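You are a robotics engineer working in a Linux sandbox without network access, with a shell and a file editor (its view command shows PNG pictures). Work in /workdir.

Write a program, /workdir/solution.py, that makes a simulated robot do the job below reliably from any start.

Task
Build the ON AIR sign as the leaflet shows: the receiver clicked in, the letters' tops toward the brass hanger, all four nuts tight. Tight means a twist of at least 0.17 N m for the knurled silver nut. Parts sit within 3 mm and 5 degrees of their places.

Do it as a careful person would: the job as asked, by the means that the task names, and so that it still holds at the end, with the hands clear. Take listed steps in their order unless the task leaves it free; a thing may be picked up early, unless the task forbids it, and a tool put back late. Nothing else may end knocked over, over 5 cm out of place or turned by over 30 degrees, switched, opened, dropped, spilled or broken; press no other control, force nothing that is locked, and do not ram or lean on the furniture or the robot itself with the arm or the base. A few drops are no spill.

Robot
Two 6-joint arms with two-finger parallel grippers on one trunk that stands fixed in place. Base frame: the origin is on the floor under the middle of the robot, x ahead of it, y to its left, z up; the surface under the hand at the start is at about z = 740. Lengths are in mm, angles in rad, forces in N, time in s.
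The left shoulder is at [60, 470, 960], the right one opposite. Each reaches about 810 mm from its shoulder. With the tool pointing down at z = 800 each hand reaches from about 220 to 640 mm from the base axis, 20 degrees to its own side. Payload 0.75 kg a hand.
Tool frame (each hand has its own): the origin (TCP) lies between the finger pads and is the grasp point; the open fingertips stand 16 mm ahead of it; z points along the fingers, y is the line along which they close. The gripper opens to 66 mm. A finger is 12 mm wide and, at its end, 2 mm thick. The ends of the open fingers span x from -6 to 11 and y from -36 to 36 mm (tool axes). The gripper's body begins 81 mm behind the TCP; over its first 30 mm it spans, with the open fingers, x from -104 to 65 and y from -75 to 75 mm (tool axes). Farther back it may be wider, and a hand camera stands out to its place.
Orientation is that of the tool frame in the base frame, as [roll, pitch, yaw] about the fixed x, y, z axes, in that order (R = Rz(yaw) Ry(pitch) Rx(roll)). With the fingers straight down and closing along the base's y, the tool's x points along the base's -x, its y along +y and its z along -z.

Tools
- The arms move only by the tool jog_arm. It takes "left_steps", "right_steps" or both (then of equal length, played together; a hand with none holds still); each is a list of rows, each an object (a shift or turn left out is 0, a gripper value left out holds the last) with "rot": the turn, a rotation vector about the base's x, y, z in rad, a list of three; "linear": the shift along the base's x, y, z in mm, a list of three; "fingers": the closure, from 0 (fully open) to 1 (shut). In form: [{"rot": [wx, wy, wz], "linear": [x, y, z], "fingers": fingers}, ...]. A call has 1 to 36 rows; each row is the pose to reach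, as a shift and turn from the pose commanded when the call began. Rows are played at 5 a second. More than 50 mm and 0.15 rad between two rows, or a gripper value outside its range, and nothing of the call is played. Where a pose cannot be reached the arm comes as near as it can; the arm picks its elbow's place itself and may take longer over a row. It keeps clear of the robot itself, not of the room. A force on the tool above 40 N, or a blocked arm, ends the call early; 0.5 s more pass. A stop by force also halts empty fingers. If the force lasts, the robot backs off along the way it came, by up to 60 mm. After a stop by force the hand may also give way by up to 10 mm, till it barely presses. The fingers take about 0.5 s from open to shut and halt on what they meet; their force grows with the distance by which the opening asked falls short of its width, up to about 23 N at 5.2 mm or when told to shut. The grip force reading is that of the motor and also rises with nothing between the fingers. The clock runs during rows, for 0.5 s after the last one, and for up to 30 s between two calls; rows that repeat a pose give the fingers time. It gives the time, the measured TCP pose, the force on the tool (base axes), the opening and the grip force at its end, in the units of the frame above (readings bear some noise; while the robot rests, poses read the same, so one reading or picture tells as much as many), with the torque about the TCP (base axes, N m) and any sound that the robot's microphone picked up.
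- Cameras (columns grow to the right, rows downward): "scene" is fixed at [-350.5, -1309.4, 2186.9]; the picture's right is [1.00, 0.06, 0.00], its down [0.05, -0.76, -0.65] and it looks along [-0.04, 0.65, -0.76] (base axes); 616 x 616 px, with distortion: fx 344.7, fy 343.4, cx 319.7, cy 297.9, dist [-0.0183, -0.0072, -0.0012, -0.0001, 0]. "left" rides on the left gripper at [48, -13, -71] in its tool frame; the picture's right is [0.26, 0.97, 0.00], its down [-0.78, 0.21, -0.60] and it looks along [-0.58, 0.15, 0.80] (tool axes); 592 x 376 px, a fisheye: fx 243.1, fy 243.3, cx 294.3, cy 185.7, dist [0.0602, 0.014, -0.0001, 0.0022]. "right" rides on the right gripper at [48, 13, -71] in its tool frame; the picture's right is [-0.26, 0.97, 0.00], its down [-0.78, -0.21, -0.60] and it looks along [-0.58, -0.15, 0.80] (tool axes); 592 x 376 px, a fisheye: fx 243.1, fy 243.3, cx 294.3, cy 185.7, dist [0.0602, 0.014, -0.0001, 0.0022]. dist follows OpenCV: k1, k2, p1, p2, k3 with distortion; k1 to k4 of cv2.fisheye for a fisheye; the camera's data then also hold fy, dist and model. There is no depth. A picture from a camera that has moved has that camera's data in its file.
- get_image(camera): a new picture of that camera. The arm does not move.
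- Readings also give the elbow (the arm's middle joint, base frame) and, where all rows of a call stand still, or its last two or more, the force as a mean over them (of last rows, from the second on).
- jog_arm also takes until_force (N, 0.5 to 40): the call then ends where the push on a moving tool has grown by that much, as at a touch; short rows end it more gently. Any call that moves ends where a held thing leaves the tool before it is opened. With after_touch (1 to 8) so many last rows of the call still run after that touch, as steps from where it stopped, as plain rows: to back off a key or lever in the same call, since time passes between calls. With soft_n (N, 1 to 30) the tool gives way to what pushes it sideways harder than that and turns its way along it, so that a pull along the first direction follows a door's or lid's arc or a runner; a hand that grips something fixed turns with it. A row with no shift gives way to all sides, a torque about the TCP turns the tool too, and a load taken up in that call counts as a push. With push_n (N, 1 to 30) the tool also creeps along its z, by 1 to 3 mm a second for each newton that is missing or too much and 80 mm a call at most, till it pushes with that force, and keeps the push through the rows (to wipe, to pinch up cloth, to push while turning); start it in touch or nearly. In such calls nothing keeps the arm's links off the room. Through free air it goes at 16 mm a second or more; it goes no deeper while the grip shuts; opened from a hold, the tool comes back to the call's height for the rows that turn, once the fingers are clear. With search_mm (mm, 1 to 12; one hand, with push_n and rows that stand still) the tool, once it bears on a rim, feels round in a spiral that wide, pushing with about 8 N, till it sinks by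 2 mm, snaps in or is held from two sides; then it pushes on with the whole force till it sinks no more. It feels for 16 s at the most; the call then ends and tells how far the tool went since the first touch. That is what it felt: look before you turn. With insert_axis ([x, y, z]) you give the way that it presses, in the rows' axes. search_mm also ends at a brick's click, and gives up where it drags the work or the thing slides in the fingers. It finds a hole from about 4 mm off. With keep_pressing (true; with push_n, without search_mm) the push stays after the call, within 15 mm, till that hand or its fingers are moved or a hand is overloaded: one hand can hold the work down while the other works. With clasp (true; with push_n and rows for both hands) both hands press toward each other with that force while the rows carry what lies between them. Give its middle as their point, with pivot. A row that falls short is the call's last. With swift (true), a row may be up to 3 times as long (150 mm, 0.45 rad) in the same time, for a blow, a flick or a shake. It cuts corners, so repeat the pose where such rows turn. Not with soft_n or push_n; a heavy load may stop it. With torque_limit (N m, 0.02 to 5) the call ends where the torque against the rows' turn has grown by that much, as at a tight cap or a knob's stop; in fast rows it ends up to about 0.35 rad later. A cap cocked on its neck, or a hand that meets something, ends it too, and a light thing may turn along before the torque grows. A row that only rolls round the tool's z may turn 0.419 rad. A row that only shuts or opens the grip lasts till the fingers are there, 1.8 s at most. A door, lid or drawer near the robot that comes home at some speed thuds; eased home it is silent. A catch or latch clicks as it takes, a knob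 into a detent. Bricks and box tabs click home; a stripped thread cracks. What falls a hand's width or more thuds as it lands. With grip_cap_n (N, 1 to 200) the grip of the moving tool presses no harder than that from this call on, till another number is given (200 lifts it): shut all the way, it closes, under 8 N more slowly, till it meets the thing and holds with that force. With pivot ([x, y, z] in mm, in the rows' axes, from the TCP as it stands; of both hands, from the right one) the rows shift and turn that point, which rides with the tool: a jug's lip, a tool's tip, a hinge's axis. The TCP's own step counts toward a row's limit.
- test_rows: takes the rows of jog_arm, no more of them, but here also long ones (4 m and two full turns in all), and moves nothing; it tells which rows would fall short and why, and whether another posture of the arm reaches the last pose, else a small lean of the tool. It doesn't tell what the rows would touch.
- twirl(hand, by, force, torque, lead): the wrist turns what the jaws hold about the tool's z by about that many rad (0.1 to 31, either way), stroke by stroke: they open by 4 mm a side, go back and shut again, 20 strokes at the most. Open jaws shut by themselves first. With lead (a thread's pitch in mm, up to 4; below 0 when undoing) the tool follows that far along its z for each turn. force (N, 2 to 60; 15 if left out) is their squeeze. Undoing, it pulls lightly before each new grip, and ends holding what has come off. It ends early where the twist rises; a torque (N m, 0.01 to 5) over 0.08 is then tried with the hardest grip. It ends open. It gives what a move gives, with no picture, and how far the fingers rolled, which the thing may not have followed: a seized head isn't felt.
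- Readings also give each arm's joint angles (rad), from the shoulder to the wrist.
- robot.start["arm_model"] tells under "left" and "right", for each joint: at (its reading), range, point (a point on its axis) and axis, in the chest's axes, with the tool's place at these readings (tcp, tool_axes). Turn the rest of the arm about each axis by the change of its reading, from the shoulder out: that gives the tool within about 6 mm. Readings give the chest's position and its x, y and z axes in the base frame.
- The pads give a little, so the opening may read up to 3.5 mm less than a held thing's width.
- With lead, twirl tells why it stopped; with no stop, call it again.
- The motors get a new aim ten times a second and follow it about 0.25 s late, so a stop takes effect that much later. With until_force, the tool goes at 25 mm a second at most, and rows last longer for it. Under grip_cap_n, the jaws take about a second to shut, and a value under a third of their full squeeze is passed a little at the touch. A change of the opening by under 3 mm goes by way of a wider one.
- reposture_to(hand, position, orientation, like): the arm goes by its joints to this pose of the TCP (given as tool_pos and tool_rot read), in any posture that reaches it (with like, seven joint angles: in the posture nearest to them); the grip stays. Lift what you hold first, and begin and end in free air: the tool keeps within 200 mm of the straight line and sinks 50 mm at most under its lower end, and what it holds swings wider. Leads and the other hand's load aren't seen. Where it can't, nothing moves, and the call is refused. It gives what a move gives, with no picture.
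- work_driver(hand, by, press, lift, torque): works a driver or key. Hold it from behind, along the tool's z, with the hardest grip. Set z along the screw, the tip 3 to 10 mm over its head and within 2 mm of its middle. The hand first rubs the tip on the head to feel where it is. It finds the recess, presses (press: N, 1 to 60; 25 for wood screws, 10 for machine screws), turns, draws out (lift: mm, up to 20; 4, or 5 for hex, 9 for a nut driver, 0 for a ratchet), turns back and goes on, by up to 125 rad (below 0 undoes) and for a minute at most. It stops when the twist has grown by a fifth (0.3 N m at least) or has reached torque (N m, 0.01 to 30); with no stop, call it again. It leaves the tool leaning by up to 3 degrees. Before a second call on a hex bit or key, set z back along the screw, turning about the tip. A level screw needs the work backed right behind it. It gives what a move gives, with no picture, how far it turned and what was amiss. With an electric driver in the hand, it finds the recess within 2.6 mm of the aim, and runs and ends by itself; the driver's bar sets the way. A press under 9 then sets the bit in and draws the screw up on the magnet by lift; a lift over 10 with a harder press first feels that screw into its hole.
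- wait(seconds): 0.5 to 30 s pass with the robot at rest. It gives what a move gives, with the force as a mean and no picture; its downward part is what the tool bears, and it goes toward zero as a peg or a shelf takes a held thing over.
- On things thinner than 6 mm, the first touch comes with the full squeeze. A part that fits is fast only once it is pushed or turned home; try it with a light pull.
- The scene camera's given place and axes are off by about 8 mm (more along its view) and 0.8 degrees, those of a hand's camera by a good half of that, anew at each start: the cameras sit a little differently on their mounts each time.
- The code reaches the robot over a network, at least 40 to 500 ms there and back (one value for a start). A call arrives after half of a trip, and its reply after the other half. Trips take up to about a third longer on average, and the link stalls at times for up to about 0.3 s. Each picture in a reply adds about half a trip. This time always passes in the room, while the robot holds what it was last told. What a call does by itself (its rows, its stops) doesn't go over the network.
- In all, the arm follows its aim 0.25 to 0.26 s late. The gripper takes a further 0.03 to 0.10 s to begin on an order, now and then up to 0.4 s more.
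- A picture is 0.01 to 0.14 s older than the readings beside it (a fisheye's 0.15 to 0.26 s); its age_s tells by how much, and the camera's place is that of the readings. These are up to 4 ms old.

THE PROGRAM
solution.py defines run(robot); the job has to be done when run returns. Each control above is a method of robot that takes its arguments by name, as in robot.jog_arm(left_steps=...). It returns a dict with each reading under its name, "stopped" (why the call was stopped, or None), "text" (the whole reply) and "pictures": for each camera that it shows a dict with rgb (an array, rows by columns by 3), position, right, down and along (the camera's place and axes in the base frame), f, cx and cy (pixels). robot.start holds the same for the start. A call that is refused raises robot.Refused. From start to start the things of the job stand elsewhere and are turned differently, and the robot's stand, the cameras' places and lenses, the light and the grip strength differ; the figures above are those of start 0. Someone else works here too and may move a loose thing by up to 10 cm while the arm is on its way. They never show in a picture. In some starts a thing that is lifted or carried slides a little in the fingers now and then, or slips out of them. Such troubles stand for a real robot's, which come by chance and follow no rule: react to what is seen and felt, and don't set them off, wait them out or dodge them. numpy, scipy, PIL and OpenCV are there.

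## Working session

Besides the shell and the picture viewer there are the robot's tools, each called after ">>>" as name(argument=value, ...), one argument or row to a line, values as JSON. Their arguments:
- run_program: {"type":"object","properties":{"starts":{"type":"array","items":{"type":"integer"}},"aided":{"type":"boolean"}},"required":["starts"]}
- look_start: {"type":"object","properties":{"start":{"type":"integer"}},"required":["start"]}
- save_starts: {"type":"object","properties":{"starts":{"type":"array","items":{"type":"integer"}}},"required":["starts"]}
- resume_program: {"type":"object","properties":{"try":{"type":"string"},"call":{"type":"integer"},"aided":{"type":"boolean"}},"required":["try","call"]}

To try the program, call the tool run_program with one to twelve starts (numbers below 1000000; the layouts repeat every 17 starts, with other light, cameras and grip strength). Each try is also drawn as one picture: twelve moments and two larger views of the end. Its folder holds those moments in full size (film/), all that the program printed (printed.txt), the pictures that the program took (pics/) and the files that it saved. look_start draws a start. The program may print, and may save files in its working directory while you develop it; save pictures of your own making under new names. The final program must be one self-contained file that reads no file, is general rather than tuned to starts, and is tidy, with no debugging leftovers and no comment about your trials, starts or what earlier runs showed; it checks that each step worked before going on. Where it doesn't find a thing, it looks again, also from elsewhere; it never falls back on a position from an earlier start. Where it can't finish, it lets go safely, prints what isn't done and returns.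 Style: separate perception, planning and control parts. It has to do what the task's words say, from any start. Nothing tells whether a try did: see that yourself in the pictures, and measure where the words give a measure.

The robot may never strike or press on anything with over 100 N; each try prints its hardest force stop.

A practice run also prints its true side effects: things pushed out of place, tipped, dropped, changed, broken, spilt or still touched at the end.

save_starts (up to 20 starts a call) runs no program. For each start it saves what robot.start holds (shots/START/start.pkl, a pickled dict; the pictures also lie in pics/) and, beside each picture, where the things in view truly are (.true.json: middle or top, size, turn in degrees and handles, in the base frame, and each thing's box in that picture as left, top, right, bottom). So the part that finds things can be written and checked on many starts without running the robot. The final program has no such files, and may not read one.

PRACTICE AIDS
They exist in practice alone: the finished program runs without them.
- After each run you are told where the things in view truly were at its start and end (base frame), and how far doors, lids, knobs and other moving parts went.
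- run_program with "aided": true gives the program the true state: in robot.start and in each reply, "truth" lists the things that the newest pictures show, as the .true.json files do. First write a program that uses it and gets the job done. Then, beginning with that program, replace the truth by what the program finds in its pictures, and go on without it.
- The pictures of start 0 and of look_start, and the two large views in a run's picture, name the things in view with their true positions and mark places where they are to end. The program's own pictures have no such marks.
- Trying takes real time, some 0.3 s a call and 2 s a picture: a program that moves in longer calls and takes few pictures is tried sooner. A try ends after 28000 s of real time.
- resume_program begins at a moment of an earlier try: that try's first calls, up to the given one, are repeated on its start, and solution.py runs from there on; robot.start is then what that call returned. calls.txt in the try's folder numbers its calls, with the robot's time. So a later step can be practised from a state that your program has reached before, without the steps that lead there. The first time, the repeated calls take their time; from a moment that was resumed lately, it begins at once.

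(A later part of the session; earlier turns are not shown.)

```bash
cd /workdir; cat src/h_control.py
```

```text
# =====================================================================================
# Control
# =====================================================================================

class Trouble(Exception):
    """A step did not work out."""


@dataclass
class Slack:
    """How far a tool may be from its goal."""
    shift: float
    height: float
    lean: float
    yaw: float


class Arms:
    """Moves the arms in true poses, making up for their calibrated errors and their joints' friction."""

    def __init__(self, robot, calibration):
        self.robot, self.calibration = robot, calibration
        self.q, self.reading, self.sounds, self._blind = {}, None, "", {}
        # What the readings don't tell: how far the joints trail their commands, and which way each tool
        # is commanded to point (with the number of readings that this rests on).
        self.lag = {hand: np.zeros(6) for hand in HANDS}
        self.axis = {hand: (-UP, 5) for hand in HANDS}
        self._read(robot.start)
        self.nominal_mount = {hand: inverse(calibration.kinematics[hand].forward(self.q[hand]))
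                              @ self._camera_pose(robot.start["pictures"][hand]) for hand in HANDS}
        calibration.mount = dict(self.nominal_mount)

    @staticmethod
    def _camera_pose(picture):
        axes = Rotation.from_matrix(np.c_[picture["right"], picture["down"], picture["along"]]).as_matrix()
        return pose(picture["position"], axes)

    def _read(self, reply):
        self.reading = reply
        self.sounds += str(reply.get("heard") or "")
        for hand in HANDS:
            axes = Rotation.from_euler("xyz", reply[hand + "_tool_rot"]).as_matrix()
            q = self.calibration.kinematics[hand].backward(pose(reply[hand + "_tool_pos"], axes))
            self.q[hand] = np.delete(reply[hand + "_joint angles"], 2) if q is None else q
        return reply

    def tool(self, hand):
        return self.calibration.tool(hand, self.q[hand])

    def gap(self, hand):
        return self.reading[hand + "_finger_gap"]

    def look(self, hand):
        picture = self.robot.get_image(camera=hand)["pictures"][hand]
        q = self.calibration.kinematics[hand].backward(self._camera_pose(picture) @ inverse(self.nominal_mount[hand]))
        self.q[hand] = self.q[hand] if q is None else q
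        image = cv2.GaussianBlur(np.asarray(picture["rgb"], np.float32), (0, 0), 0.7)
        return self.prepare(View(hand, self.q[hand], self.gap(hand), Lens(picture), image))

    def prepare(self, view):
        mount = self.calibration.mount[view.hand]
        key = (round(view.gap), mount.tobytes())
        if key not in self._blind:
            self._blind[key] = view.lens.blind(mount, view.gap)
        view.blind = self._blind[key]
        view.wood = table_colour(view, self.calibration.camera(view))
        return view

    def _sag(self, hand, q):
        """How far the joints' commands lie from their readings by gravity, and by friction on top of that."""
        kinematics = self.calibration.kinematics[hand]
        reach = norm((carry(kinematics.forward(q), -kinematics.HAND * UP) - kinematics.shoulder)[:2]) / 500
        return (np.array([0.0, 0.005 - 0.0256 * reach, -0.013, -0.001, 0.004, 0.005]),
                np.array([0.0035, 0.0139 * reach - 0.001, 0.0075, 0.0025, 0.0025, 0.0048]))

    def _commanded(self, hand, q, lag=0.0):
        return self.calibration.kinematics[hand].forward(q + self._sag(hand, q)[0] + lag)

    def _jog(self, hand, rows, opening=None, **options):
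        """Plays rows. A stop is a trouble unless one of the options asks for it."""
        if opening is not None:
            rows = [dict(row, fingers=float(np.clip(1 - opening / OPEN, 0, 1))) for row in rows]
        before, lag, (axis, count) = self.q[hand], self.lag[hand], self.axis[hand]
        try:
            reply = self._read(self.robot.jog_arm(**{hand + "_steps": rows}, **options))
        except self.robot.Refused as refusal:
            raise Trouble(f"a move was refused: {refusal}") from refusal
        q = self.q[hand]
        if reply["stopped"] or "push_n" in options:
            self.lag[hand] = np.zeros(6) if reply["stopped"] else -self._sag(hand, q)[0]
            self.axis[hand] = self._commanded(hand, q, self.lag[hand])[:3, 2], 1
        else:
            self.lag[hand] = np.clip(lag + before - q, np.minimum(lag, 0), np.maximum(lag, 0))
            axis = count * rot(rows[-1].get("rot", np.zeros(3))) @ axis + self._commanded(hand, q)[:3, 2]
            self.axis[hand] = axis / norm(axis), count + 1
        trace_jog(self, hand, options, reply)
        if reply["stopped"] and not options:
            raise Trouble(f"the {hand} arm stopped: {reply['stopped']}")
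        return reply

    def _play(self, hand, aims, opening, trust):
        """Aims the joints at these readings, a row each. `trust`: the share of a miss that is taken for lag."""
        origin = self._commanded(hand, self.q[hand], self.lag[hand])
        commands = [self._commanded(hand, q) for q in aims]
        first = step_between(origin, commands[0])
        if norm(first[:3]) > 40 or norm(first[3:]) > 0.12:
            commands.insert(0, blend(origin, commands[0], 0.5))
        self._jog(hand, [{"linear": (command[:3, 3] - origin[:3, 3]).tolist(),
                          "rot": rotvec(command[:3, :3] @ origin[:3, :3].T).tolist()} for command in commands], opening)
        self.lag[hand] = trust * np.clip(aims[-1] - self.q[hand], -0.06, 0.06)

    def _through(self, hand, targets, opening=None, trust=0.5):
        """Leads each joint by its friction while it moves, and leaves it unloaded at the end."""
        aims, previous, lead = [], self.q[hand], np.zeros(6)
        for q in targets:
            moving = np.abs(q - previous) > 0.0007
            lead = np.where(moving, np.sign(q - previous), lead)
            previous = np.where(moving, q, previous)
            aims.append(q + lead * self._sag(hand, q)[1])
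        aims += [aims[-1], aims[-1], targets[-1]]
        while aims:
            count = 30 if len(aims) > 35 else 35
            batch, aims = aims[:count], aims[count:]
            self._play(hand, batch, opening, 1.0 if aims else trust)

    def follow(self, hand, path, pace, opening=None):
        """Moves along these tool poses, `pace` mm a row at the most."""
        lengths = [max(norm(step[:3]), norm(step[3:]) * 320, 1e-6) for step in map(step_between, path, path[1:])]
        marks = np.r_[0, np.cumsum(lengths)]
        count = int(np.ceil(marks[-1] / pace))
        strides = np.r_[0.35, 0.8, np.ones(count - 2), 0.8, 0.35, 0.1] if count > 2 else np.ones(count)
        targets = []
        for mark in np.cumsum(strides) / strides.sum() * marks[-1]:
            i = min(np.searchsorted(marks, mark) - 1, len(lengths) - 1)
            targets.append(self.calibration.joints(hand, blend(path[i], path[i + 1], (mark - marks[i]) / lengths[i])))
        if any(q is None for q in targets):
            raise Trouble("a pose was out of reach")
        self._through(hand, targets, opening)
        trace("moved", hand, path[-1][:3, 3], "by", float(marks[-1]), "miss", self.tool(hand)[:3, 3] - path[-1][:3, 3], np.degrees(step_between(path[-1], self.tool(hand))[3:]))

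    def move(self, hand, goal, pace=20.0, opening=None):
        self.follow(hand, [self.tool(hand), goal], pace, opening)

    def rise(self, hand, height, pace=12.0):
        self.move(hand, raised(self.tool(hand), height), pace)

    def _corrections(self, hand, goal, point, slack):
        """The joint changes that bring a point on the tool to its place; joints that are near enough rest."""
        q, aim = self.q[hand], self.calibration.joints(hand, goal)
        if aim is None:
            raise Trouble("a pose was out of reach")
        slopes = self.calibration.kinematics[hand].slopes(q, point)
        change = np.where(np.abs(aim - q) > slack.lean, aim - q, 0.0)
        free = [0, 1, 2, 5]
        change[free] = 0
        miss = np.r_[carry(goal, point) - carry(self.tool(hand), point), rotvec(goal[:3, :3] @ self.tool(hand)[:3, :3].T)[2]]
        change[free] = np.linalg.solve(slopes[:, free], miss - slopes @ change)
        if abs(change[5]) < slack.yaw:
            change[5] = 0
            change[:3] = np.linalg.solve(slopes[:3, :3], miss[:3] - slopes[:3, 3:] @ change[3:])
        dip = slopes[:3, 1] / norm(slopes[:3, 1])
        if abs(change[0]) * norm(slopes[:3, 0]) < slack.shift:
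            change[0] = 0
        if abs(change[2]) * norm(np.cross(slopes[:3, 2], dip)) < slack.shift:
            change[2] = 0
        change[1] = (miss[2] - np.delete(slopes[2] * change, 1).sum()) / slopes[2, 1]
        if abs(change[1] * slopes[2, 1]) < slack.height:
            change[1] = 0
        return change

    def settle(self, hand, goal, slack, point=(0, 0, 0), tries=6):
        """Nudges the joints one by one till the tool is there. Gives the number of nudges."""
        for nudges in range(tries):
            change, before = self._corrections(hand, goal, point, slack), self.q[hand]
            if not change.any():
                return nudges
            self._through(hand, [before + change * share for share in (0.6, 1.0)])
            trace("nudge", 1000 * change, 1000 * (self.q[hand] - before), carry(self.tool(hand), point) - carry(goal, point))
        return tries

    def dip_line(self, hand, point):
        """The way that a point on the tool goes for each mm that the shoulder alone lowers it."""
        slope = self.calibration.kinematics[hand].slopes(self.q[hand], point)[:3, 1]
        return slope / -slope[2]

    def dip(self, hand, depth, point):
        """Lowers the tool by the shoulder joint alone, which keeps it to its line within a fraction of a mm."""
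        slope = self.calibration.kinematics[hand].slopes(self.q[hand], point)[2, 1]
        change = -depth / slope * np.eye(6)[1]
        self._through(hand, [self.q[hand] + share * change for share in np.linspace(0.1, 1, 5)], trust=1.0)

    def set_opening(self, hand, opening):
        self._jog(hand, [{}] * 3, opening)

    def press(self, hand, force):
        """Presses along the fingers with this force."""
        self._jog(hand, [{}] * 8, push_n=force)

    def feel_in(self, hand, width):
        """Presses down and feels round for the hole."""
        self._jog(hand, [{}] * 3, push_n=9, search_mm=width, insert_axis=[0, 0, -1])

    def roll_room(self, hand):
        return self.calibration.kinematics[hand].roll_room(self.q[hand])

    def spin(self, hand, angle, opening, pace=0.4, limit=None):
        """Sets the opening, then turns the tool clockwise about its own axis. Tells whether it met the twist `limit`."""
        turns = np.linspace(0, angle, int(abs(angle) / pace) + 2)[1:]
        rows = [{}] * 2 + [{"rot": (wrapped(turn) * self.axis[hand][0]).tolist()} for turn in turns]
        return bool(self._jog(hand, rows, opening, **({"torque_limit": limit} if limit else {}))["stopped"])

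    def twist(self, hand):
        """The twist with which the held thing resists a clockwise turn, in N m."""
        return -float(np.dot(self.reading[hand + "_moment"], self.tool(hand)[:3, 2]))
```

```bash
cd /workdir; cat src/j_job.py
```

```text
# =====================================================================================
# The job
# =====================================================================================

class Builder(Handler):
    """Builds the sign in the leaflet's order, one checked step after another."""

    ORDER = [(kind, stud) for kind in ("receiver", "long", "frame", "short", "plate", "nut")
             for stud in (range(4) if kind in ROUND else [None])]
    MOST_STEPS, MOST_SETBACKS = 110, 20
    # While a nut is turned: the opening between strokes, and the fingertips' height over the seated nut's top.
    NUT_OPENING, NUT_TIPS = 31.0, -8.0

    def __init__(self, robot):
        super().__init__(robot)
        self.sited, self.searches = False, 0

    # ----- the board

    def slide_board(self, goal):
        grasp, arms = self.planner.board_grasp(goal), self.arms
        if grasp is None:
            raise Trouble("the back board can't be taken hold of")
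        hand = grasp.hand
        trace("SLIDE", hand, goal[:3, 3], lean_of(grasp.grip), grasp.width)
        self.travel(hand, raised(self.calibration.board() @ grasp.grip, 40 if self.scene.has("plate") else 80), OPEN)
        arms.move(hand, raised(self.sight(hand, insist=True) @ grasp.grip, 22), opening=grasp.opening)
        hold = self.sight(hand, insist=True) @ grasp.grip
        arms.move(hand, hold, 8)
        arms.settle(hand, raised(hold, -0.5), Slack(1.5, 1.0, 0.02, 0.03), tries=3)
        board = self.sight(hand)
        self.close_on(grasp, "board")
        held = inverse(arms.tool(hand)) @ board
        try:
            arms.move(hand, goal @ inverse(held), 7)
        finally:
            self.calibration.set_board(arms.tool(hand) @ held, 6, 0.1)
        self.leave(hand)

    def bring_board(self):
        """Slides the board to where the arms reach all of it, after moving aside what lies in its way."""
        goal = self.planner.site()
        if goal is None:
            raise Trouble("no place was found for the back board")
        sweep = self.planner.sweep(goal)
        for _ in range(10):
            parts = self.planner.in_the_way(sweep)
            if not parts:
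                self.slide_board(goal)
                self.sited = True
                return
            if not any(self.shift(part, sweep) for part in parts):
                break
        raise Trouble("the way for the back board can't be cleared")

    def leave(self, hand):
        """Lets go of the sign and sees where that has got to."""
        self.withdraw(hand)
        self.arms.set_opening(hand, OPEN)
        self.sight(hand, insist=True)

    # ----- fitting

    def depths(self, hand, seat):
        """How deep the load is over its studs or in its socket, at each mouth, and how far it is to the side."""
        load, board = self.load[hand], self.sight(hand)
        off = carry(inverse(board) @ self.arms.tool(hand) @ load.pose, mouths(load.kind)) - carry(seat, mouths(load.kind))
        trace("depths", ENTRY[load.kind] - off[:, 2], "aside", (off @ (seat @ inverse(load.pose))[:3, :3])[:, :2].ravel(), "F", self.arms.reading[hand + "_wrist_force"])
        return ENTRY[load.kind] - off[:, 2], norm(off[:, :2], axis=1).max()

    def aim(self, hand, seat):
        """Brings the load to 3 mm above its studs or socket, on the line that a dip will follow. Gives its height."""
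        load, arms = self.load[hand], self.arms
        mouth = raised(seat, ENTRY[load.kind])
        slack = Slack(0.5, 1.5, 0.012, 0.03 if load.kind in ROUND else 0.01 if load.kind == "receiver" else 0.004)
        for _ in range(4):
            board = self.sight(hand)
            point = carry(load.pose, -HEIGHT[load.kind] * UP)
            goal = pose(-3 * arms.dip_line(hand, point)) @ board @ mouth @ inverse(load.pose)
            if arms.settle(hand, goal, slack, point, tries=3) == 0:
                break
        height = (arms.tool(hand) @ load.pose)[2, 3] - (board @ mouth)[2, 3]
        trace_aim(self, hand, board @ mouth, height, point, _)
        return height

    def introduce(self, hand, seat):
        """Gets the load started on its studs or in its socket; a nut only onto its stud's tip."""
        load, arms = self.load[hand], self.arms
        mouth = raised(seat, ENTRY[load.kind])
        self.travel(hand, self.calibration.board() @ raised(mouth, 20) @ inverse(load.pose))
        for attempt in range(5):
            board = self.sight(hand, insist=True)
            if has_slid(load.kind, load.pose, load.grasp.grip):
                raise Trouble(f"the {NAMES[load.kind]} has slid in the fingers")
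            arms.move(hand, board @ raised(mouth, 5) @ inverse(load.pose), 10)
            arms.dip(hand, self.aim(hand, seat) + 7, carry(load.pose, -HEIGHT[load.kind] * UP))
            depths, aside = self.depths(hand, seat)
            if load.kind == "nut":
                if aside < 1.5 and depths[0] > -1.5:
                    return
            else:
                if depths.min() < 2.5:
                    arms.feel_in(hand, 3 + attempt // 2)
                    depths, aside = self.depths(hand, seat)
                if depths.min() > 2.5 and aside < 3:
                    return
            arms.rise(hand, max(depths.max(), 0) + 10, 6)
        raise Trouble(f"the {NAMES[load.kind]} would not go into its place")

    def lower(self, hand, seat):
        load = self.load[hand]
        for _ in range(3):
            self.arms.move(hand, self.calibration.board() @ raised(seat, -1.5) @ inverse(load.pose), 6)
            if self.depths(hand, seat)[0].min() > ENTRY[load.kind] - 4:
                return
        raise Trouble(f"the {NAMES[load.kind]} stuck on its way down")

    def start_nut(self, hand, seat):
        """Turns the held nut onto its stud, and off again unless it runs true."""
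        arms, room = self.arms, self.arms.roll_room(hand)[0]
        bound = arms.spin(hand, room, 0, 0.25, limit=0.15)
        depths, aside = self.depths(hand, seat)
        if bound or aside > 2.5 or depths[0] > 5:
            ahead, back = arms.roll_room(hand)
            arms.spin(hand, -min(room - ahead + 1, back), 0, 0.25)
            raise Trouble("the nut did not take on its stud")

    def tighten(self, hand, stud):
        """Runs the nut between the fingers down, stroke by stroke, till it withstands a last slow twist."""
        arms = self.arms
        height = self.calibration.board()[2, 3] + SEAT["nut"] + self.NUT_TIPS + FINGERTIP
        for _ in range(12):
            arms.spin(hand, -arms.roll_room(hand)[1], self.NUT_OPENING)
            if abs(arms.tool(hand)[2, 3] - height) > 2:
                arms.dip(hand, arms.tool(hand)[2, 3] - height, FINGERTIP * UP)
            stopped = arms.spin(hand, arms.roll_room(hand)[0], 0, limit=0.2)
            trace("stroke", _, stopped, arms.roll_room(hand)[1], arms.tool(hand)[:3, 3], arms.twist(hand), arms.gap(hand))
            if arms.gap(hand) < RADIUS["nut"]:
                self.scene.fitted.discard(("nut", stud))
                self.scene.unsure.append(arms.tool(hand)[:2, 3])
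                raise Trouble("the nut came off its stud")
            if stopped or arms.twist(hand) > 0.25:
                arms.spin(hand, min(0.0, arms.roll_room(hand)[0] - 1.2), self.NUT_OPENING)
                stopped = arms.spin(hand, 1.2, 0, 0.08, limit=0.3)
                trace("proof", stopped, arms.roll_room(hand)[1], arms.twist(hand))
                if stopped or arms.twist(hand) > 0.27:
                    return
        raise Trouble("the nut would not get tight")

    def click_in(self, hand):
        for force in (14, 19):
            if "snap" not in self.arms.sounds:
                self.arms.press(hand, force)
        if "snap" not in self.arms.sounds:
            raise Trouble("the receiver did not click")

    def fasten(self, hand, kind, stud):
        if kind == "receiver":
            self.click_in(hand)
        elif kind == "nut":
            self.tighten(hand, stud)
        self.scene.fastened.add((kind, stud))
        self.leave(hand)
        trace_seated(self, hand, kind, stud)

    def fit(self, thing, grasp, stud=None):
        hand, kind = grasp.hand, thing.kind
        self.take(thing, grasp)
        seat = self.planner.seat_for(hand, self.load[hand], stud)
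        if seat is None:
            raise Trouble(f"the place of the {NAMES[kind]} is out of reach")
        trace("FIT", kind, stud, hand, self.planner.distance(hand, carry(self.calibration.board(), seat[:3, 3])))
        self.introduce(hand, seat)
        if kind == "nut":
            self.start_nut(hand, seat)
        elif kind != "receiver":
            self.lower(hand, seat)
        self.load[hand] = None
        self.scene.fitted.add((kind, stud))
        self.fasten(hand, kind, stud)

    def return_to(self, kind, stud):
        """Comes back to a part that is in its place but not yet fast: round a nut, or on top of the receiver."""
        arms = self.arms
        hand, tool = self.planner.reach_for(kind, stud, self.NUT_TIPS if kind == "nut" else 0.0)
        if tool is None:
            raise Trouble(f"the {NAMES[kind]} is out of reach")
        self.travel(hand, self.calibration.board() @ raised(tool, 45), OPEN)
        arms.move(hand, self.sight(hand, insist=True) @ raised(tool, 18), 10, self.NUT_OPENING + 3 if kind == "nut" else 0)
        point = FINGERTIP * UP
        above = pose(-16 * arms.dip_line(hand, point)) @ self.sight(hand) @ tool
        arms.settle(hand, above, Slack(0.8, 1.5, 0.012, 0.1), point)
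        arms.dip(hand, 16, point)
        self.fasten(hand, kind, stud)

    # ----- the order of things

    def search(self, kind):
        """For want of a thing to take: looks where a panel lay, moves what hinders or hides it, or looks all over."""
        scene = self.scene
        if scene.uncovered:
            return self.look_again(scene.uncovered.pop())
        for part in scene.loose(kind):
            if any(self.shift(thing, disc_mask(part.xy, 90)) for thing in self.planner.hindrances(part)):
                return
        self.searches += 1
        plate = scene.panels.get("plate")
        if kind == "short" and plate and self.searches % 2 and self.shift(plate, hull_mask(corners(plate.pose, PANEL))):
            return
        take_stock(scene, self.look_over_table(), self.calibration)
        if not scene.loose(kind) and kind not in scene.panels:
            raise Trouble(f"no {NAMES[kind]} was found")

    def fit_panel(self, kind):
        panel = self.scene.panels.get(kind)
        grasp = panel and self.planner.panel_grasp(panel)
        if grasp:
            self.fit(panel, grasp)
        elif panel is None:
            self.search(kind)
        elif not self.shift(panel):
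            raise Trouble(f"the {NAMES[kind]} is out of reach")

    def fit_part(self, kind, studs):
        choice = self.planner.next_part(kind, studs)
        if choice is not None:
            self.fit(*choice)
        elif not any(self.shift(part, taker=self.planner.hands_for(kind, studs[0])[0]) for part in self.scene.loose(kind)):
            self.search(kind)

    def undone(self):
        return [entry for entry in self.ORDER if entry not in self.scene.fastened]

    def advance(self):
        """Takes the next step."""
        kind = self.undone()[0][0]
        studs = [stud for other, stud in self.undone() if other == kind]
        slack = [stud for stud in studs if self.scene.has(kind, stud)]
        trace("STEP", kind, studs, "t", float(self.arms.reading["t"]))
        if self.scene.bare is None:
            self.survey()
        elif not self.planner.board_in_reach(575 if self.sited else 535):
            self.bring_board()
        elif slack:
            self.return_to(kind, slack[0])
        elif kind in PANELS:
            self.fit_panel(kind)
        else:
            self.fit_part(kind, studs)

    def build(self):
        setbacks, shaken = 0, False
        for _ in range(self.MOST_STEPS):
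            if not self.undone() or setbacks == self.MOST_SETBACKS:
                break
            try:
                if shaken:
                    self.recover()
                    shaken = False
                self.advance()
            except Trouble as trouble:
                print("Setback:", trouble)
                trace("SETBACK", trouble, "t", float(self.arms.reading["t"]))
                setbacks, shaken = setbacks + 1, True

    def stand_clear(self):
        """Lets go of everything and takes the hands away."""
        for _ in range(3):
            try:
                self.free_hands()
                for hand in HANDS:
                    self.park(hand)
                return
            except Trouble as trouble:
                print("Setback:", trouble)


def run(robot):
    builder = Builder(robot)
    builder.build()
    builder.stand_clear()
    left = [NAMES[kind] for kind, _ in builder.undone()]
    print("Not done: " + ", ".join(left) if left else "The sign is built.")
```

```bash
cd /workdir; cat src/i_handling.py; cat src/f_scene.py
```

```text
@dataclass(eq=False)
class Load(Thing):
    """A held thing: its pose in the tool's axes, how it was taken, and from where."""
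    grasp: Grasp = None
    source: np.ndarray = None


class Handler:
    """Gets about, looks, takes things and puts them down."""

    # The left hand's views of the table as (x, y, z, yaw, lean, opening); the right hand's are their mirror image.
    SURVEY = [(280, 400, 930, 0, -0.15, 66), (290, 230, 930, 0, -0.1, 66), (290, 60, 930, 0, -0.1, 66),
              (400, 40, 920, -0.9, 0, 66), (380, 100, 900, -0.2, 0.1, 33), (470, 70, 920, -0.5, 0.3, 66),
              (540, 230, 930, -0.2, 0.3, 66), (480, 230, 930, -1.4, 0.1, 66), (530, 400, 930, 0, 0.1, 66),
              (410, 400, 930, 0, 0, 66)]
    SIDE = {"left": 1, "right": -1}
    CLEAR_HEIGHT = 850.0

    def __init__(self, robot):
        self.calibration, self.scene = Calibration(), Scene()
        self.arms = Arms(robot, self.calibration)
        self.planner = Planner(self.calibration, self.scene)
        self.load = {hand: None for hand in HANDS}
        self.survey_shifts = itertools.cycle((0, 25, -15, 45))

    # ----- getting about and looking

    def travel(self, hand, goal, opening=None):
        other = HANDS[hand == "left"]
        if self.SIDE[other] * self.arms.tool(other)[1, 3] < 330 and self.SIDE[hand] * goal[1, 3] < 330:
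            self.park(other)
        load = self.load[hand]
        points = gripper_points(round(max(self.arms.gap(hand), opening or 0)))
        points = points if load is None else np.vstack([points, load_points(load)])
        path = self.planner.path(hand, self.arms.tool(hand), goal, points, self.planner.relief())
        if path is None:
            raise Trouble("a pose was out of reach")
        self.arms.follow(hand, path, 22.0 if load and load.kind in PANELS else 36.0, opening)

    def park(self, hand):
        self.travel(hand, tool_pose([280, 400 * self.SIDE[hand], 930], 0, -0.15), None if self.load[hand] else OPEN)

    def look_at(self, xy, turn):
        hand, tool = self.planner.viewpoint(xy, turn)
        self.travel(hand, tool, OPEN)
        return self.arms.look(hand)

    def look_again(self, xy):
        take_stock(self.scene, [self.look_at(xy, turn) for turn in (-0.8, 0.8)], self.calibration)

    def look_over_table(self):
        """Pictures of the whole table, each time from other places."""
        views, shift = [], next(self.survey_shifts)
        for hand, side in self.SIDE.items():
            for x, y, z, yaw, lean, opening in self.SURVEY:
                self.travel(hand, tool_pose([x - abs(shift), side * (y + shift), z], side * yaw, lean), opening)
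                views.append(self.arms.look(hand))
        return views

    def survey(self):
        """Calibrates the cameras and the arms, and finds out what lies where."""
        for hand in HANDS:
            self.park(hand)
        views = self.look_over_table()
        for hand in HANDS:
            own = [view for view in views if view.hand == hand]
            self.calibration.mount[hand] = fit_mount(own, self.arms.nominal_mount[hand])[0]
        views = [self.arms.prepare(view) for view in views]
        if not all(calibrate_on_board(views, self.calibration).values()):
            raise Trouble("the back board wasn't found")
        take_stock(self.scene, views, self.calibration)

    def sight(self, hand, insist=False):
        """The board as the hand's camera sees it now; the hand's load is measured in the same picture."""
        view = self.arms.look(hand)
        if self.load[hand]:
            self.check_load(hand, view)
        board = track_board(view, self.calibration, self.scene, self.load[hand])
        if board is None and insist:
            raise Trouble("the back board was no longer in its place")
        return self.calibration.board() if board is None else board

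    def find_board(self):
        xy = self.calibration.board()[:2, 3]
        view = self.look_at(xy, 0.0)
        if track_board(view, self.calibration, self.scene) is None:
            views = [view] + [self.look_at(xy, turn) for turn in (-0.8, 0.8)]
            if not find_board_again(views, self.calibration, self.scene) \
                    and not find_board_again(self.look_over_table(), self.calibration, self.scene):
                raise Trouble("the back board wasn't found")

    # ----- taking and putting down

    def refit(self, hand, thing, span):
        """Corrects a thing's pose by a new picture. Tells whether the thing was seen."""
        view = self.arms.look(hand)
        camera = self.calibration.camera(view)
        if thing.kind in PANELS:
            fit = refit_panel(view, camera, thing.kind, thing.pose, span)
            found = fit and fit.pose
        else:
            found = refit_part(view, camera, thing, span)
        if found is not None:
            thing.pose = found
        return found is not None

    def grips(self, grasp):
        return grasp.width - 4.5 < self.arms.gap(grasp.hand) < grasp.width + 1.5

    def close_on(self, grasp, kind):
        self.arms.set_opening(grasp.hand, 0)
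        trace("grip", kind, self.arms.gap(grasp.hand), grasp.width)
        if not self.grips(grasp):
            raise Trouble(f"the fingers missed the {NAMES[kind]}")

    def take(self, thing, grasp):
        hand, arms = grasp.hand, self.arms
        trace("TAKE", thing.kind, hand, thing.xy, "lean", lean_of(grasp.grip), "cost", float(grasp.cost))
        try:
            self.travel(hand, raised(thing.pose @ grasp.grip, 70), OPEN)
            self.refit(hand, thing, 12)
            arms.move(hand, raised(thing.pose @ grasp.grip, max(HEIGHT[thing.kind], 14) + 10), opening=grasp.opening)
            if not self.refit(hand, thing, 6):
                raise Trouble(f"the {NAMES[thing.kind]} was no longer in its place")
            arms.move(hand, thing.pose @ grasp.grip, 8)
            for _ in range(2):
                self.refit(hand, thing, 3)
                slack = Slack(0.7 if thing.kind == "nut" else 1.2, 1.2, 0.02, 0.03)
                if arms.settle(hand, thing.pose @ grasp.grip, slack, tries=2) == 0:
                    break
            self.close_on(grasp, thing.kind)
        except Trouble:
            self.scene.doubt(thing)
            raise
        self.load[hand] = Load(thing.kind, gripped(thing, arms.tool(hand), grasp.grip), grasp=grasp, source=thing.pose)
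        self.scene.remove(thing)
        if thing.kind in PANELS:
            self.scene.uncovered.append(thing.xy)
        arms.rise(hand, 40, 10)
        self.check_load(hand, arms.look(hand))

    def holds(self, hand):
        return self.arms.gap(hand) > self.load[hand].grasp.width - 4.5

    def check_load(self, hand, view):
        """Measures where the load sits between the fingers."""
        load = self.load[hand]
        if not self.holds(hand):
            raise Trouble(f"the {NAMES[load.kind]} slipped out of the fingers")
        held = measure_held(view, self.calibration.mount[hand], load.kind, load.pose)
        if held is not None:
            load.pose = held

    def put_down(self, hand, place):
        arms, load = self.arms, self.load[hand]
        self.travel(hand, raised(place, 25) @ inverse(load.pose))
        self.check_load(hand, arms.look(hand))
        arms.move(hand, raised(place, 3) @ inverse(load.pose), 8)
        arms.dip(hand, (arms.tool(hand) @ load.pose)[2, 3] - place[2, 3] + 3, carry(load.pose, -HEIGHT[load.kind] * UP))
        now = arms.tool(hand) @ load.pose
        trace("put", now[:3, 3] - place[:3, 3], np.degrees(lean_of(now)))
        thing = Thing(load.kind, level_pose(now[:2, 3], place[2, 3], yaw_of(now)))
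        arms.set_opening(hand, load.grasp.opening)
        self.load[hand] = None
        self.scene.add(thing)
        arms.rise(hand, 40)
        if not self.refit(hand, thing, 8):
            self.scene.remove(thing)
            self.scene.unsure.append(thing.xy)
            raise Trouble(f"the {NAMES[thing.kind]} didn't stay where it was put")

    def shift(self, thing, keep_free=None, taker=None):
        """Puts a thing somewhere handier, outside `keep_free`. Tells whether there was a way to."""
        if thing.kind in PANELS:
            plan = self.planner.panel_aside(thing, keep_free)
        else:
            plan = self.planner.transfer(thing, taker or self.planner.taker(thing), keep_free)
        if plan is not None:
            grasp, place = plan
            self.take(thing, grasp)
            self.put_down(grasp.hand, place)
        return plan is not None

    def withdraw(self, hand):
        """Lifts a hand straight up out of the work, with its load or else with loosened fingers."""
        arms, load = self.arms, self.load[hand]
        if load and not self.holds(hand):
            self.scene.unsure.append(arms.tool(hand)[:2, 3])
            self.load[hand] = load = None
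        if not load and arms.gap(hand) < OPEN - 4:
            arms.set_opening(hand, arms.gap(hand) + 8)
        height = min(self.CLEAR_HEIGHT - arms.tool(hand)[2, 3], 80)
        if height > 3:
            arms.rise(hand, height, 8 if load else 12)

    def free_hands(self):
        for hand in HANDS:
            self.withdraw(hand)
            if self.load[hand]:
                self.put_down(hand, self.load[hand].source)

    def recover(self):
        """After a setback: empties the hands and looks again at all that may have changed."""
        self.free_hands()
        if self.scene.bare is not None:
            self.find_board()
        while self.scene.unsure:
            self.look_again(self.scene.unsure.pop())


# =====================================================================================
# Perception: the sign as built so far, and what the hands hold
# =====================================================================================

@dataclass
class Scene:
    """What lies where, and how far the sign has got. Its parts are (kind, stud) pairs; the stud may be None."""
    parts: list = field(default_factory=list)
    panels: dict = field(default_factory=dict)
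    rests: dict = field(default_factory=dict)
    bare: np.ndarray = None
    fitted: set = field(default_factory=set)
    fastened: set = field(default_factory=set)
    # Spots to look at again right away, spots that a panel used to cover, and spots where a grasp came to nothing.
    unsure: list = field(default_factory=list)
    uncovered: list = field(default_factory=list)
    misses: list = field(default_factory=list)

    def has(self, kind, stud=None):
        return (kind, stud) in self.fitted

    def misses_at(self, xy):
        return sum(norm(xy - spot) < 12 for spot in self.misses)

    def stack_height(self, stud):
        return max([0.0] + [SEAT[kind] for kind, at in self.fitted if at in (stud, None) and kind != "receiver"])

    def loose(self, kind):
        return [part for part in self.parts if part.kind == kind and self.misses_at(part.xy) < 3]

    def add(self, thing):
        if thing.kind in PANELS:
            self.panels[thing.kind] = thing
        else:
            self.parts.append(thing)

    def remove(self, thing):
        self.parts = [part for part in self.parts if part is not thing]
        self.panels.pop(thing.kind, None)

    def doubt(self, thing):
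        self.remove(thing)
        self.unsure.append(thing.xy)
        self.misses.append(thing.xy)


def lies_over(panel, xy, margin):
    return bool(np.all(np.abs(carry(inverse(panel), np.r_[xy, panel[2, 3]])[:2]) < np.add(PANEL, margin)))


def update_parts(scene, views, calibration):
    """Strikes off the parts that these views show to be gone, and adds the new ones."""
    def gone(part):
        face = carry(part.pose, edge_circle(np.zeros(3), 6.5, ANY, 12)[:, :3])
        return any(looks_bare(view, calibration.camera(view), face) > 0.9 for view in views
                   if norm(calibration.camera(view)[:3, 3] - part.pose[:3, 3]) < 330)

    covers = [calibration.board()] + [panel.pose for panel in scene.panels.values()]
    found = [part for part in spot_small_parts(views, calibration)
             if part.weight > 0.15 and not any(lies_over(cover, part.xy, -2) for cover in covers)]
    kept = [old for old in scene.parts if all(norm(old.xy - new.xy) > 17 for new in found) and not gone(old)]
    scene.parts = found + kept
    trace("parts", *["%s(%d,%d)%.1f" % (part.kind, *part.xy, part.weight) for part in scene.parts])


def map_bare_table(scene, views, calibration):
    """Marks where there is table with nothing on it but the board or small parts."""
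    likeness, points = mosaic(views, calibration, "table", TABLE, GRID)
    bare = np.nan_to_num(likeness) > 0.55
    bare |= np.all(np.abs(carry(inverse(calibration.board()), points)[..., :2]) < np.add(PANEL, (12, 28)), axis=2)
    for part in scene.parts:
        bare |= norm(points[..., :2] - part.xy, axis=2) < RADIUS[part.kind] + 14
    bare = cv2.morphologyEx(bare.astype(np.uint8), cv2.MORPH_CLOSE, np.ones((4, 4), np.uint8))
    bare = (bare > 0) & (points[..., 0] > TABLE_EDGE)
    scene.bare = bare if scene.bare is None else bare | scene.bare


def take_stock(scene, views, calibration):
    """Brings the scene up to date with these views."""
    for kind in PANELS:
        if kind not in scene.panels and not scene.has(kind):
            panel = spot_panel(views, calibration, kind)
            if panel is not None:
                scene.add(panel)
        if kind in scene.panels and scene.bare is None:
            rest = spot_rest(views, calibration, scene.panels[kind])
            if rest is not None:
                scene.rests[kind] = rest
    update_parts(scene, views, calibration)
    map_bare_table(scene, views, calibration)


def seat_pose(kind, stud=None):
    """A part's place on the board."""
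    xy = SOCKET_AT if kind == "receiver" else (0, 0) if stud is None else STUDS[stud]
    return level_pose(xy, SEAT[kind])


def sign_outline(eye, scene, load=None):
    """The board with what is on it, less what is hidden. `load` is a held thing with its pose in the board's axes."""
    things = [Thing(kind, seat_pose(kind, stud)) for kind, stud in scene.fitted if kind != "receiver"]
    things += [] if load is None else [load]
    edges = [board_outline(eye, scene.has("receiver"))]
    for stud, xy in enumerate(STUDS):
        if not scene.has("nut", stud):
            edges.append(stud_outline(eye, xy, scene.stack_height(stud)))
        if scene.has("short", stud):
            edges.append(foot_outline(eye, np.r_[xy, SEAT["frame"]], "short"))
    if scene.has("frame"):
        edges.append(lifted(fitted_frame_outline(eye - SEAT["frame"] * UP), SEAT["frame"]))
    edges = np.vstack(edges)
    for thing in things:
        edges = edges[~hides(thing.kind, thing.pose, eye, edges[:, :3])]
    if scene.has("plate"):
        letters = lifted(plate_outline(eye - SEAT["plate"] * UP)[::3], SEAT["plate"])
        if load is not None:
            letters = letters[~hides(load.kind, load.pose, eye, letters[:, :3])]
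        edges = np.vstack([edges, letters])
    return edges


def track_board(view, calibration, scene, load=None):
    """The board as this view shows it, which also refines the calibration; None if it isn't near its place."""
    camera, guess = calibration.camera(view), calibration.board()
    over = load and Thing(load.kind, inverse(guess) @ calibration.tool(view.hand, view.q) @ load.pose)
    outline = functools.partial(sign_outline, scene=scene, load=over)
    doubt = 2 * calibration.board_doubt(view) + spread(1.5, 0.1, 0.001, 0.015)
    play = 1.3 if scene.has("frame") else 0.8
    fit = fit_outline([(view, camera, outline)], guess, doubt, (5, 3, 2, 2), play)
    for span, turn in ((8, 0.06), (22, 0.2)):
        if fit.share < 0.72:
            start = slide_outline(view, camera, outline, guess, span, np.linspace(-turn, turn, 7))
            other = fit_outline([(view, camera, outline)], start, doubt, (5, 3, 2, 2), play)
            fit = other if other.agreeing > 1.1 * fit.agreeing and other.share > fit.share else fit
    change = step_between(guess, fit.pose)
    trace("board", view.hand, fit.shown, fit.share, change[:3], np.degrees(change[3:]))
    if fit.share < (0.5 if norm(change[:2]) < 4 else 0.62) or fit.agreeing < 25:
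        return guess if fit.shown < 40 else None
    seen = inverse(camera) @ fit.pose
    calibration.loosen_board(0.3 + max(0.0, norm(change[:2]) - 1), 0.003 + abs(change[5]))
    calibration.learn(view, fit)
    return calibration.camera(view) @ seen


def find_board_again(views, calibration, scene):
    """Looks for the board, by the topmost panel on it, all round its last place. Tells whether it was found."""
    last = calibration.board()
    kind, height = next((entry for entry in (("plate", SEAT["plate"] + LETTER_AXIS), ("frame", SEAT["frame"]))
                         if scene.has(entry[0])), ("board", 0.0))
    for spot in spot_flat_things(views, calibration, kind, last[2, 3] + height, 2, around(last[:2, 3], 260)):
        yaw = yaw_of(last) + wrapped(yaw_of(spot) - yaw_of(last), np.pi)
        calibration.set_board(level_pose(spot[:2, 3], 0, yaw), 6, 0.05)
        if sum(track_board(view, calibration, scene) is not None for view in views) > len(views) / 2:
            return True
    calibration.set_board(last, 6, 0.05)
    return False


def refit_part(view, camera, part, span):
    """A small part near where it was last seen, or None."""
    outline = OUTLINES[part.kind]
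    turns = np.linspace(-0.15, 0.15, 5) if part.kind == "receiver" else (0.0,)
    start = slide_outline(view, camera, outline, part.pose, span, turns)
    fit = fit_outline([(view, camera, outline)], start, spread(4, 0.7, 0.01, 0.1), (5, 3, 2))
    trace("part", part.kind, fit.shown, fit.share, step_between(part.pose, fit.pose)[:3])
    if fit.share < 0.55 or fit.agreeing < 15:
        return None
    return level_pose(fit.pose[:2, 3], part.pose[2, 3], yaw_of(fit.pose if part.kind == "receiver" else part.pose))


def gripped(thing, tool, grip):
    """A thing's pose in the tool's axes, once the closing fingers have centred it and squared it up."""
    held, planned = inverse(tool) @ thing.pose, inverse(grip)
    if thing.kind not in ROUND:
        held = pose(axes=rot_z(-rotvec(held[:3, :3] @ planned[:3, :3].T)[2])) @ held
    held[1, 3] = planned[1, 3]
    return held


def has_slid(kind, held, grip):
    """Whether a held thing has moved so far in the fingers that it had better be taken anew."""
    change = step_between(inverse(grip), held)
    shift, tilt = (3.0, 0.07) if kind == "nut" else (8.0, 0.2)
    return norm(change[:2]) > shift or norm(change[3:5]) > tilt


def measure_held(view, mount, kind, guess):
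    """A held thing's pose in the tool's axes, or None where it isn't seen there."""
    outline = functools.partial(held_round_outline, kind=kind) if kind in ROUND else OUTLINES[kind]
    shots = [(view, mount, outline)]
    if kind in PANELS:
        fit = fit_outline(shots, guess, spread(3, 3, 0.05, 0.03), (12, 8, 5, 3, 2, 2))
    else:
        fit = fit_outline(shots, guess, spread(2, 1.5, 0.08, 0.03), (8, 5, 3, 2))
        if norm(step_between(guess, fit.pose)[3:5]) < 0.04:
            fit = fit_outline(shots, guess, spread(2, 0.7, 0.0005, 0.03), (8, 5, 3, 2))
    if fit.share < 0.7:
        for tip in ((0, 0), (0.15, 0), (-0.15, 0), (0, 0.15), (0, -0.15)):
            start = slide_outline(view, mount, outline, guess @ pose(axes=rot([*tip, 0])), 8)
            other = fit_outline(shots, start, spread(4, 4, 0.12, 0.08), (10, 6, 4, 2, 2))
            fit = other if other.agreeing > 1.15 * fit.agreeing else fit
    change = step_between(guess, fit.pose)
    trace("held", kind, fit.shown, fit.share, fit.pose[:3, 3], change[:3], np.degrees(change[3:]))
    return fit.pose if fit.share > 0.5 else None


def seated_share(view, camera, board, kind, stud):
    """How much of a round part's outline the view shows in its place on the board."""
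    outline = functools.partial(held_round_outline, kind=kind)
    fit = fit_outline([(view, camera, outline)], board @ seat_pose(kind, stud), spread(0.5, 0.5, 0.003, 0.003), (3, 2))
    trace("seated", kind, stud, fit.shown, fit.share, step_between(board @ seat_pose(kind, stud), fit.pose)[:3])
    return fit.share
```

```bash
cd /workdir; cat src/dev.py; cat lg.py; for s in 102 103 105 107 108 109 112 113; do echo == $s; grep -n -E "SETBACK" runs/011_start$s/trace.txt | head -4 | cut -c1-220; done
```

```text
class Recorder:
    def __init__(self, robot):
        self.robot, self.start, self.Refused, self.log = robot, robot.start, robot.Refused, []

    def __getattr__(self, name):
        def call(**k):
            try:
                r = getattr(self.robot, name)(**k)
            except self.Refused as e:
                self.log.append((name, k, {'refused': str(e)})); raise
            self.log.append((name, k, r)); return r
        return call


_run, _init = run, Builder.__init__
TRACE, SNAPS, RESUME = [], {}, None


def snapshot(b):
    import copy
    t = lambda x: x and (x.kind, x.pose, x.weight)
    s = b.scene
    return copy.deepcopy(dict(cal={k: v for k, v in vars(b.calibration).items() if k != 'kinematics'}, arms={k: v for k, v in vars(b.arms).items() if k in ('q', 'lag', 'axis', 'sounds', 'nominal_mount')},
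        parts=[t(p) for p in s.parts], panels={k: t(p) for k, p in s.panels.items()}, load={k: t(p) for k, p in b.load.items()},
        held={k: p and (vars(p.grasp), p.source) for k, p in b.load.items()}, job=dict(sited=b.sited, searches=b.searches),
        scene={k: v for k, v in vars(s).items() if k not in ('parts', 'panels')}))


def restore(b, d):
    t = lambda x: x and Thing(*x)
    vars(b.calibration).update(d['cal']); vars(b.arms).update(d['arms']); vars(b.scene).update(d['scene']); vars(b).update(d['job'])
    b.scene.parts = [t(p) for p in d['parts']]; b.scene.panels = {k: t(p) for k, p in d['panels'].items()}
    b.load = {k: p and Load(*p, grasp=Grasp(**d['held'][k][0]), source=d['held'][k][1]) for k, p in d['load'].items()}


def _dev_init(self, robot):
    globals()['BUILDER'] = self
    if RESUME:
        import pickle, base64, zlib
        fake = dict(position=[0, 0, 0], right=[1, 0, 0], down=[0, 1, 0], along=[0, 0, 1])
        robot.start = dict(robot.start, pictures={h: fake for h in HANDS})
    _init(self, robot)
    if RESUME: restore(self, pickle.loads(zlib.decompress(base64.b64decode(RESUME))))


Builder.__init__ = _dev_init


def run(robot):
    import pickle, traceback
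    rec = Recorder(robot)
    globals()['REC'] = rec
    try:
        _run(rec)
    except Exception:
        trace('CRASH', traceback.format_exc()); raise
    finally:
        pickle.dump((rec.start, rec.log), open('log.pkl', 'wb')); pickle.dump(SNAPS, open('snaps.pkl', 'wb'))
        if TRACE: open('trace.txt', 'w').write('\n'.join(TRACE) + '\n')


def trace(*a):
    np.set_printoptions(precision=2, suppress=True, linewidth=220)
    TRACE.append('%d ' % len(REC.log) + ' '.join('%.2f' % x if isinstance(x, float) else str(x) for x in a))
    if a[0] in ('STEP', 'FIT', 'SNAP', 'SETBACK', 'TAKE'): SNAPS[len(REC.log)] = snapshot(BUILDER)


def said(r):
    import re
    return ' | '.join(l for l in r['text'].split('\n') if not re.match('(left|right)[_ ]|chest|t: ', l))


def trace_jog(arms, hand, options, reply):
    if reply["stopped"] or options or "heard" in reply["text"]:
        trace("jog", hand, options, arms.tool(hand)[:3, 3], reply[hand + "_wrist_force"], arms.gap(hand), said(reply))


def trace_aim(b, hand, mouth, height, point, rounds):
    load, tool = b.load[hand], b.arms.tool(hand); M = mouths(load.kind)
    off = carry(tool @ load.pose, M) + height * b.arms.dip_line(hand, point) - carry(mouth, M)
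    trace("aim", load.kind, rounds, "h %.1f" % height, (off @ tool[:3, :3] * [1, 1, -1]).ravel(), "yaw %.2f" % np.degrees(step_between(mouth, tool @ load.pose)[5]))



def trace_seated(b, hand, kind, stud):
    if kind in ROUND:
        view = b.arms.look(hand); seated_share(view, b.calibration.camera(view), b.calibration.board(), kind, stud)
import pickle,sys,re
def load(run): return pickle.load(open(f'/workdir/runs/{run}/log.pkl','rb'))
if __name__=='__main__':
    st,log=load(sys.argv[1])
    for i in map(int,sys.argv[2:]):
        n,k,r=log[i-1]; k={a:(b if 'steps' not in a else (len(b),b[-1])) for a,b in k.items()}
        print(i,n,k); print('   ',{a:b for a,b in r.items() if not re.match('left_|right_|chest|truth|pictures|text',a)}); print('   ',' | '.join(l for l in r['text'].split('\n') if not re.match('(left|right)_(tool|joint|elbow)|chest',l)))
== 102
77:80 SETBACK the short black spacer was no longer in its place t 155.80
764:632 SETBACK the knurled nut has slid in the fingers t 1107.00
832:690 SETBACK the nut came off its stud t 1231.40
977:819 SETBACK the left arm stopped: stopped in row 4 (left hand): the force on the tool passed its limit at 42 N (the readings are from after the stop); the commanded pose is now the measured one t 1540.30
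== 103
85:81 SETBACK the long silver spacer was no longer in its place t 179.30
642:515 SETBACK the short black spacer would not go into its place t 1040.90
891:718 SETBACK the nut came off its stud t 1528.60
943:762 SETBACK the left arm stopped: stopped in row 7 (left hand): the force on the tool passed its limit at 40 N (the readings are from after the stop); the commanded pose is now the measured one t 1656.70
== 105
43:46 SETBACK the short black spacer was no longer in its place t 94.40
302:265 SETBACK the long silver spacer didn't stay where it was put t 453.20
686:574 SETBACK the nut came off its stud t 973.80
762:635 SETBACK the left arm stopped: stopped in row 3 (left hand): the force on the tool passed its limit at 40 N (the readings are from after the stop); the commanded pose is now the measured one t 1061.10
== 107
63:66 SETBACK the short black spacer was no longer in its place t 133.60
169:160 SETBACK the back board was no longer in its place t 325.90
718:590 SETBACK the nut came off its stud t 1067.30
772:638 SETBACK the left arm stopped: stopped in row 3 (left hand): the force on the tool passed its limit at 44 N (the readings are from after the stop); the commanded pose is now the measured one t 1158.50
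== 108
174:161 SETBACK the long silver spacer was no longer in its place t 277.70
711:591 SETBACK the nut came off its stud t 981.90
744:622 SETBACK the knurled nut was no longer in its place t 1048.40
820:683 SETBACK the nut came off its stud t 1177.00
== 109
238:215 SETBACK the back board was no longer in its place t 360.10
262:235 SETBACK the back board was no longer in its place t 398.40
722:590 SETBACK the knurled nut has slid in the fingers t 980.40
788:645 SETBACK the nut came off its stud t 1102.40
== 112
768:653 SETBACK the nut came off its stud t 1216.70
806:686 SETBACK the left arm stopped: stopped in row 4 (left hand): the force on the tool passed its limit at 40 N (the readings are from after the stop); the commanded pose is now the measured one t 1272.90
845:718 SETBACK the left arm stopped: stopped in row 3 (left hand): the force on the tool passed its limit at 46 N (the readings are from after the stop); the commanded pose is now the measured one t 1327.50
888:754 SETBACK the left arm stopped: stopped in row 4 (left hand): the force on the tool passed its limit at 40 N (the readings are from after the stop); the commanded pose is now the measured one t 1387.70
== 113
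792:659 SETBACK the nut came off its stud t 1099.90
860:717 SETBACK the nut came off its stud t 1246.40
966:805 SETBACK the knurled nut has slid in the fingers t 1420.30
969:807 SETBACK the right arm stopped: stopped in row 10 (right hand): the force on the tool passed its limit at 58 N (the readings are from after the stop); the commanded pose is now the measured one t 1426.10
```

```bash
cd /workdir; sed -n 735,812p runs/011_start112/trace.txt | grep -v -E "^[0-9]+ (board|moved|nudge|part )" | cut -c1-260
```

```text
626 held nut 33 0.97 [0.21 0.09 4.76] [-0.06 -0.06  0.12] [-0. -0. -0.]
630 held nut 33 0.85 [-0.31  0.04  4.2 ] [ 0.33 -0.4   0.56] [-0. -0. -0.]
633 aim nut 3 h 1.2 [ 0.82 -1.26  0.02] yaw 0.23
635 held nut 33 0.85 [-0.94  0.22  4.84] [ 0.57 -0.31 -0.63] [-0.  0. -0.]
635 depths [-0.17] aside [-0.72 -0.17] F [-1.6, 3.0, 1.3]
636 jog left {'torque_limit': 0.15} [256.23  89.   826.35] [1.4, -2.8, 1.0] 23.40 
637 held nut 33 0.94 [-0.76  0.11  4.7 ] [-0.2   0.04  0.14] [-0. -0. -0.]
637 depths [1.32] aside [-1.3  -0.26] F [1.4, -2.8, 1.0]
639 jog left {'torque_limit': 0.2} [255.14  93.64 824.17] [-0.7, 1.0, 5.1] 23.20 
639 stroke 0 False 5.88 [255.14  93.64 824.17] 0.13 23.20
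641 jog left {'torque_limit': 0.2} [256.22  92.32 823.63] [-1.7, 3.4, 0.5] 23.20 
641 stroke 1 False 5.88 [256.22  92.32 823.63] 0.08 23.20
644 jog left {'torque_limit': 0.2} [257.39  90.79 829.09] [-0.4, -0.3, -0.1] 22.70 
644 stroke 2 False 5.88 [257.39  90.79 829.09] 0.07 22.70
647 jog left {'torque_limit': 0.2} [257.55  92.2  828.65] [0.6, 0.1, 1.1] 23.40 
647 stroke 3 False 5.90 [257.55  92.2  828.65] 0.14 23.40
650 jog left {'torque_limit': 0.2} [259.09  92.89 828.54] [-1.0, 2.3, 0.9] 23.50 
650 stroke 4 False 5.88 [259.09  92.89 828.54] 0.10 23.50
653 jog left {'torque_limit': 0.2} [261.52  96.67 829.06] [-0.2, -0.3, 0.2] 0.00 stopped in row 13 (left hand): the held thing left the tool; the commanded pose is now the measured one
653 stroke 5 True 3.82 [261.52  96.67 829.06] -0.11 0.00
653 SETBACK the nut came off its stud t 1216.70
661 parts nut(269,185)0.3 nut(353,-185)1.1 nut(595,-63)0.4
661 STEP nut [0, 1, 2, 3] t 1233.10
661 TAKE nut left [269.52 185.3 ] lean 0.00 cost 0.00
673 grip nut 23.70 25.00
675 held nut 35 0.97 [-0.9   0.14  3.95] [ 0.38 -0.37  0.48] [ 0. -0.  0.]
675 FIT nut 2 left 437.20
677 held nut 35 1.00 [-0.54  0.01  3.35] [-0.29  0.24  0.6 ] [-0. -0.  0.]
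679 held nut 35 0.94 [-0.44  0.04  3.17] [-0.03  0.1   0.18] [-0. -0. -0.]
683 held nut 37 0.92 [-0.4   0.03  2.8 ] [-0.03  0.04  0.37] [-0. -0.  0.]
686 jog left {} [260.21  80.12 833.9 ] [1.0, -2.1, 1.8] 23.70 stops so far: 1, the hardest at 40 N | stopped in row 4 (left hand): the force on the tool passed its limit at 40 N (the readings are from after the stop); the commanded pose is now the measured one
686 SETBACK the left arm stopped: stopped in row 4 (left hand): the force on the tool passed its limit at 40 N (the readings are from after the stop); the commanded pose is now the measured one t 1272.90
689 held nut 37 0.89 [-0.53  0.03  2.8 ] [ 0.06 -0.11 -0.  ] [ 0. -0. -0.]
691 put [-0.48  2.35  1.12] 0.40
```

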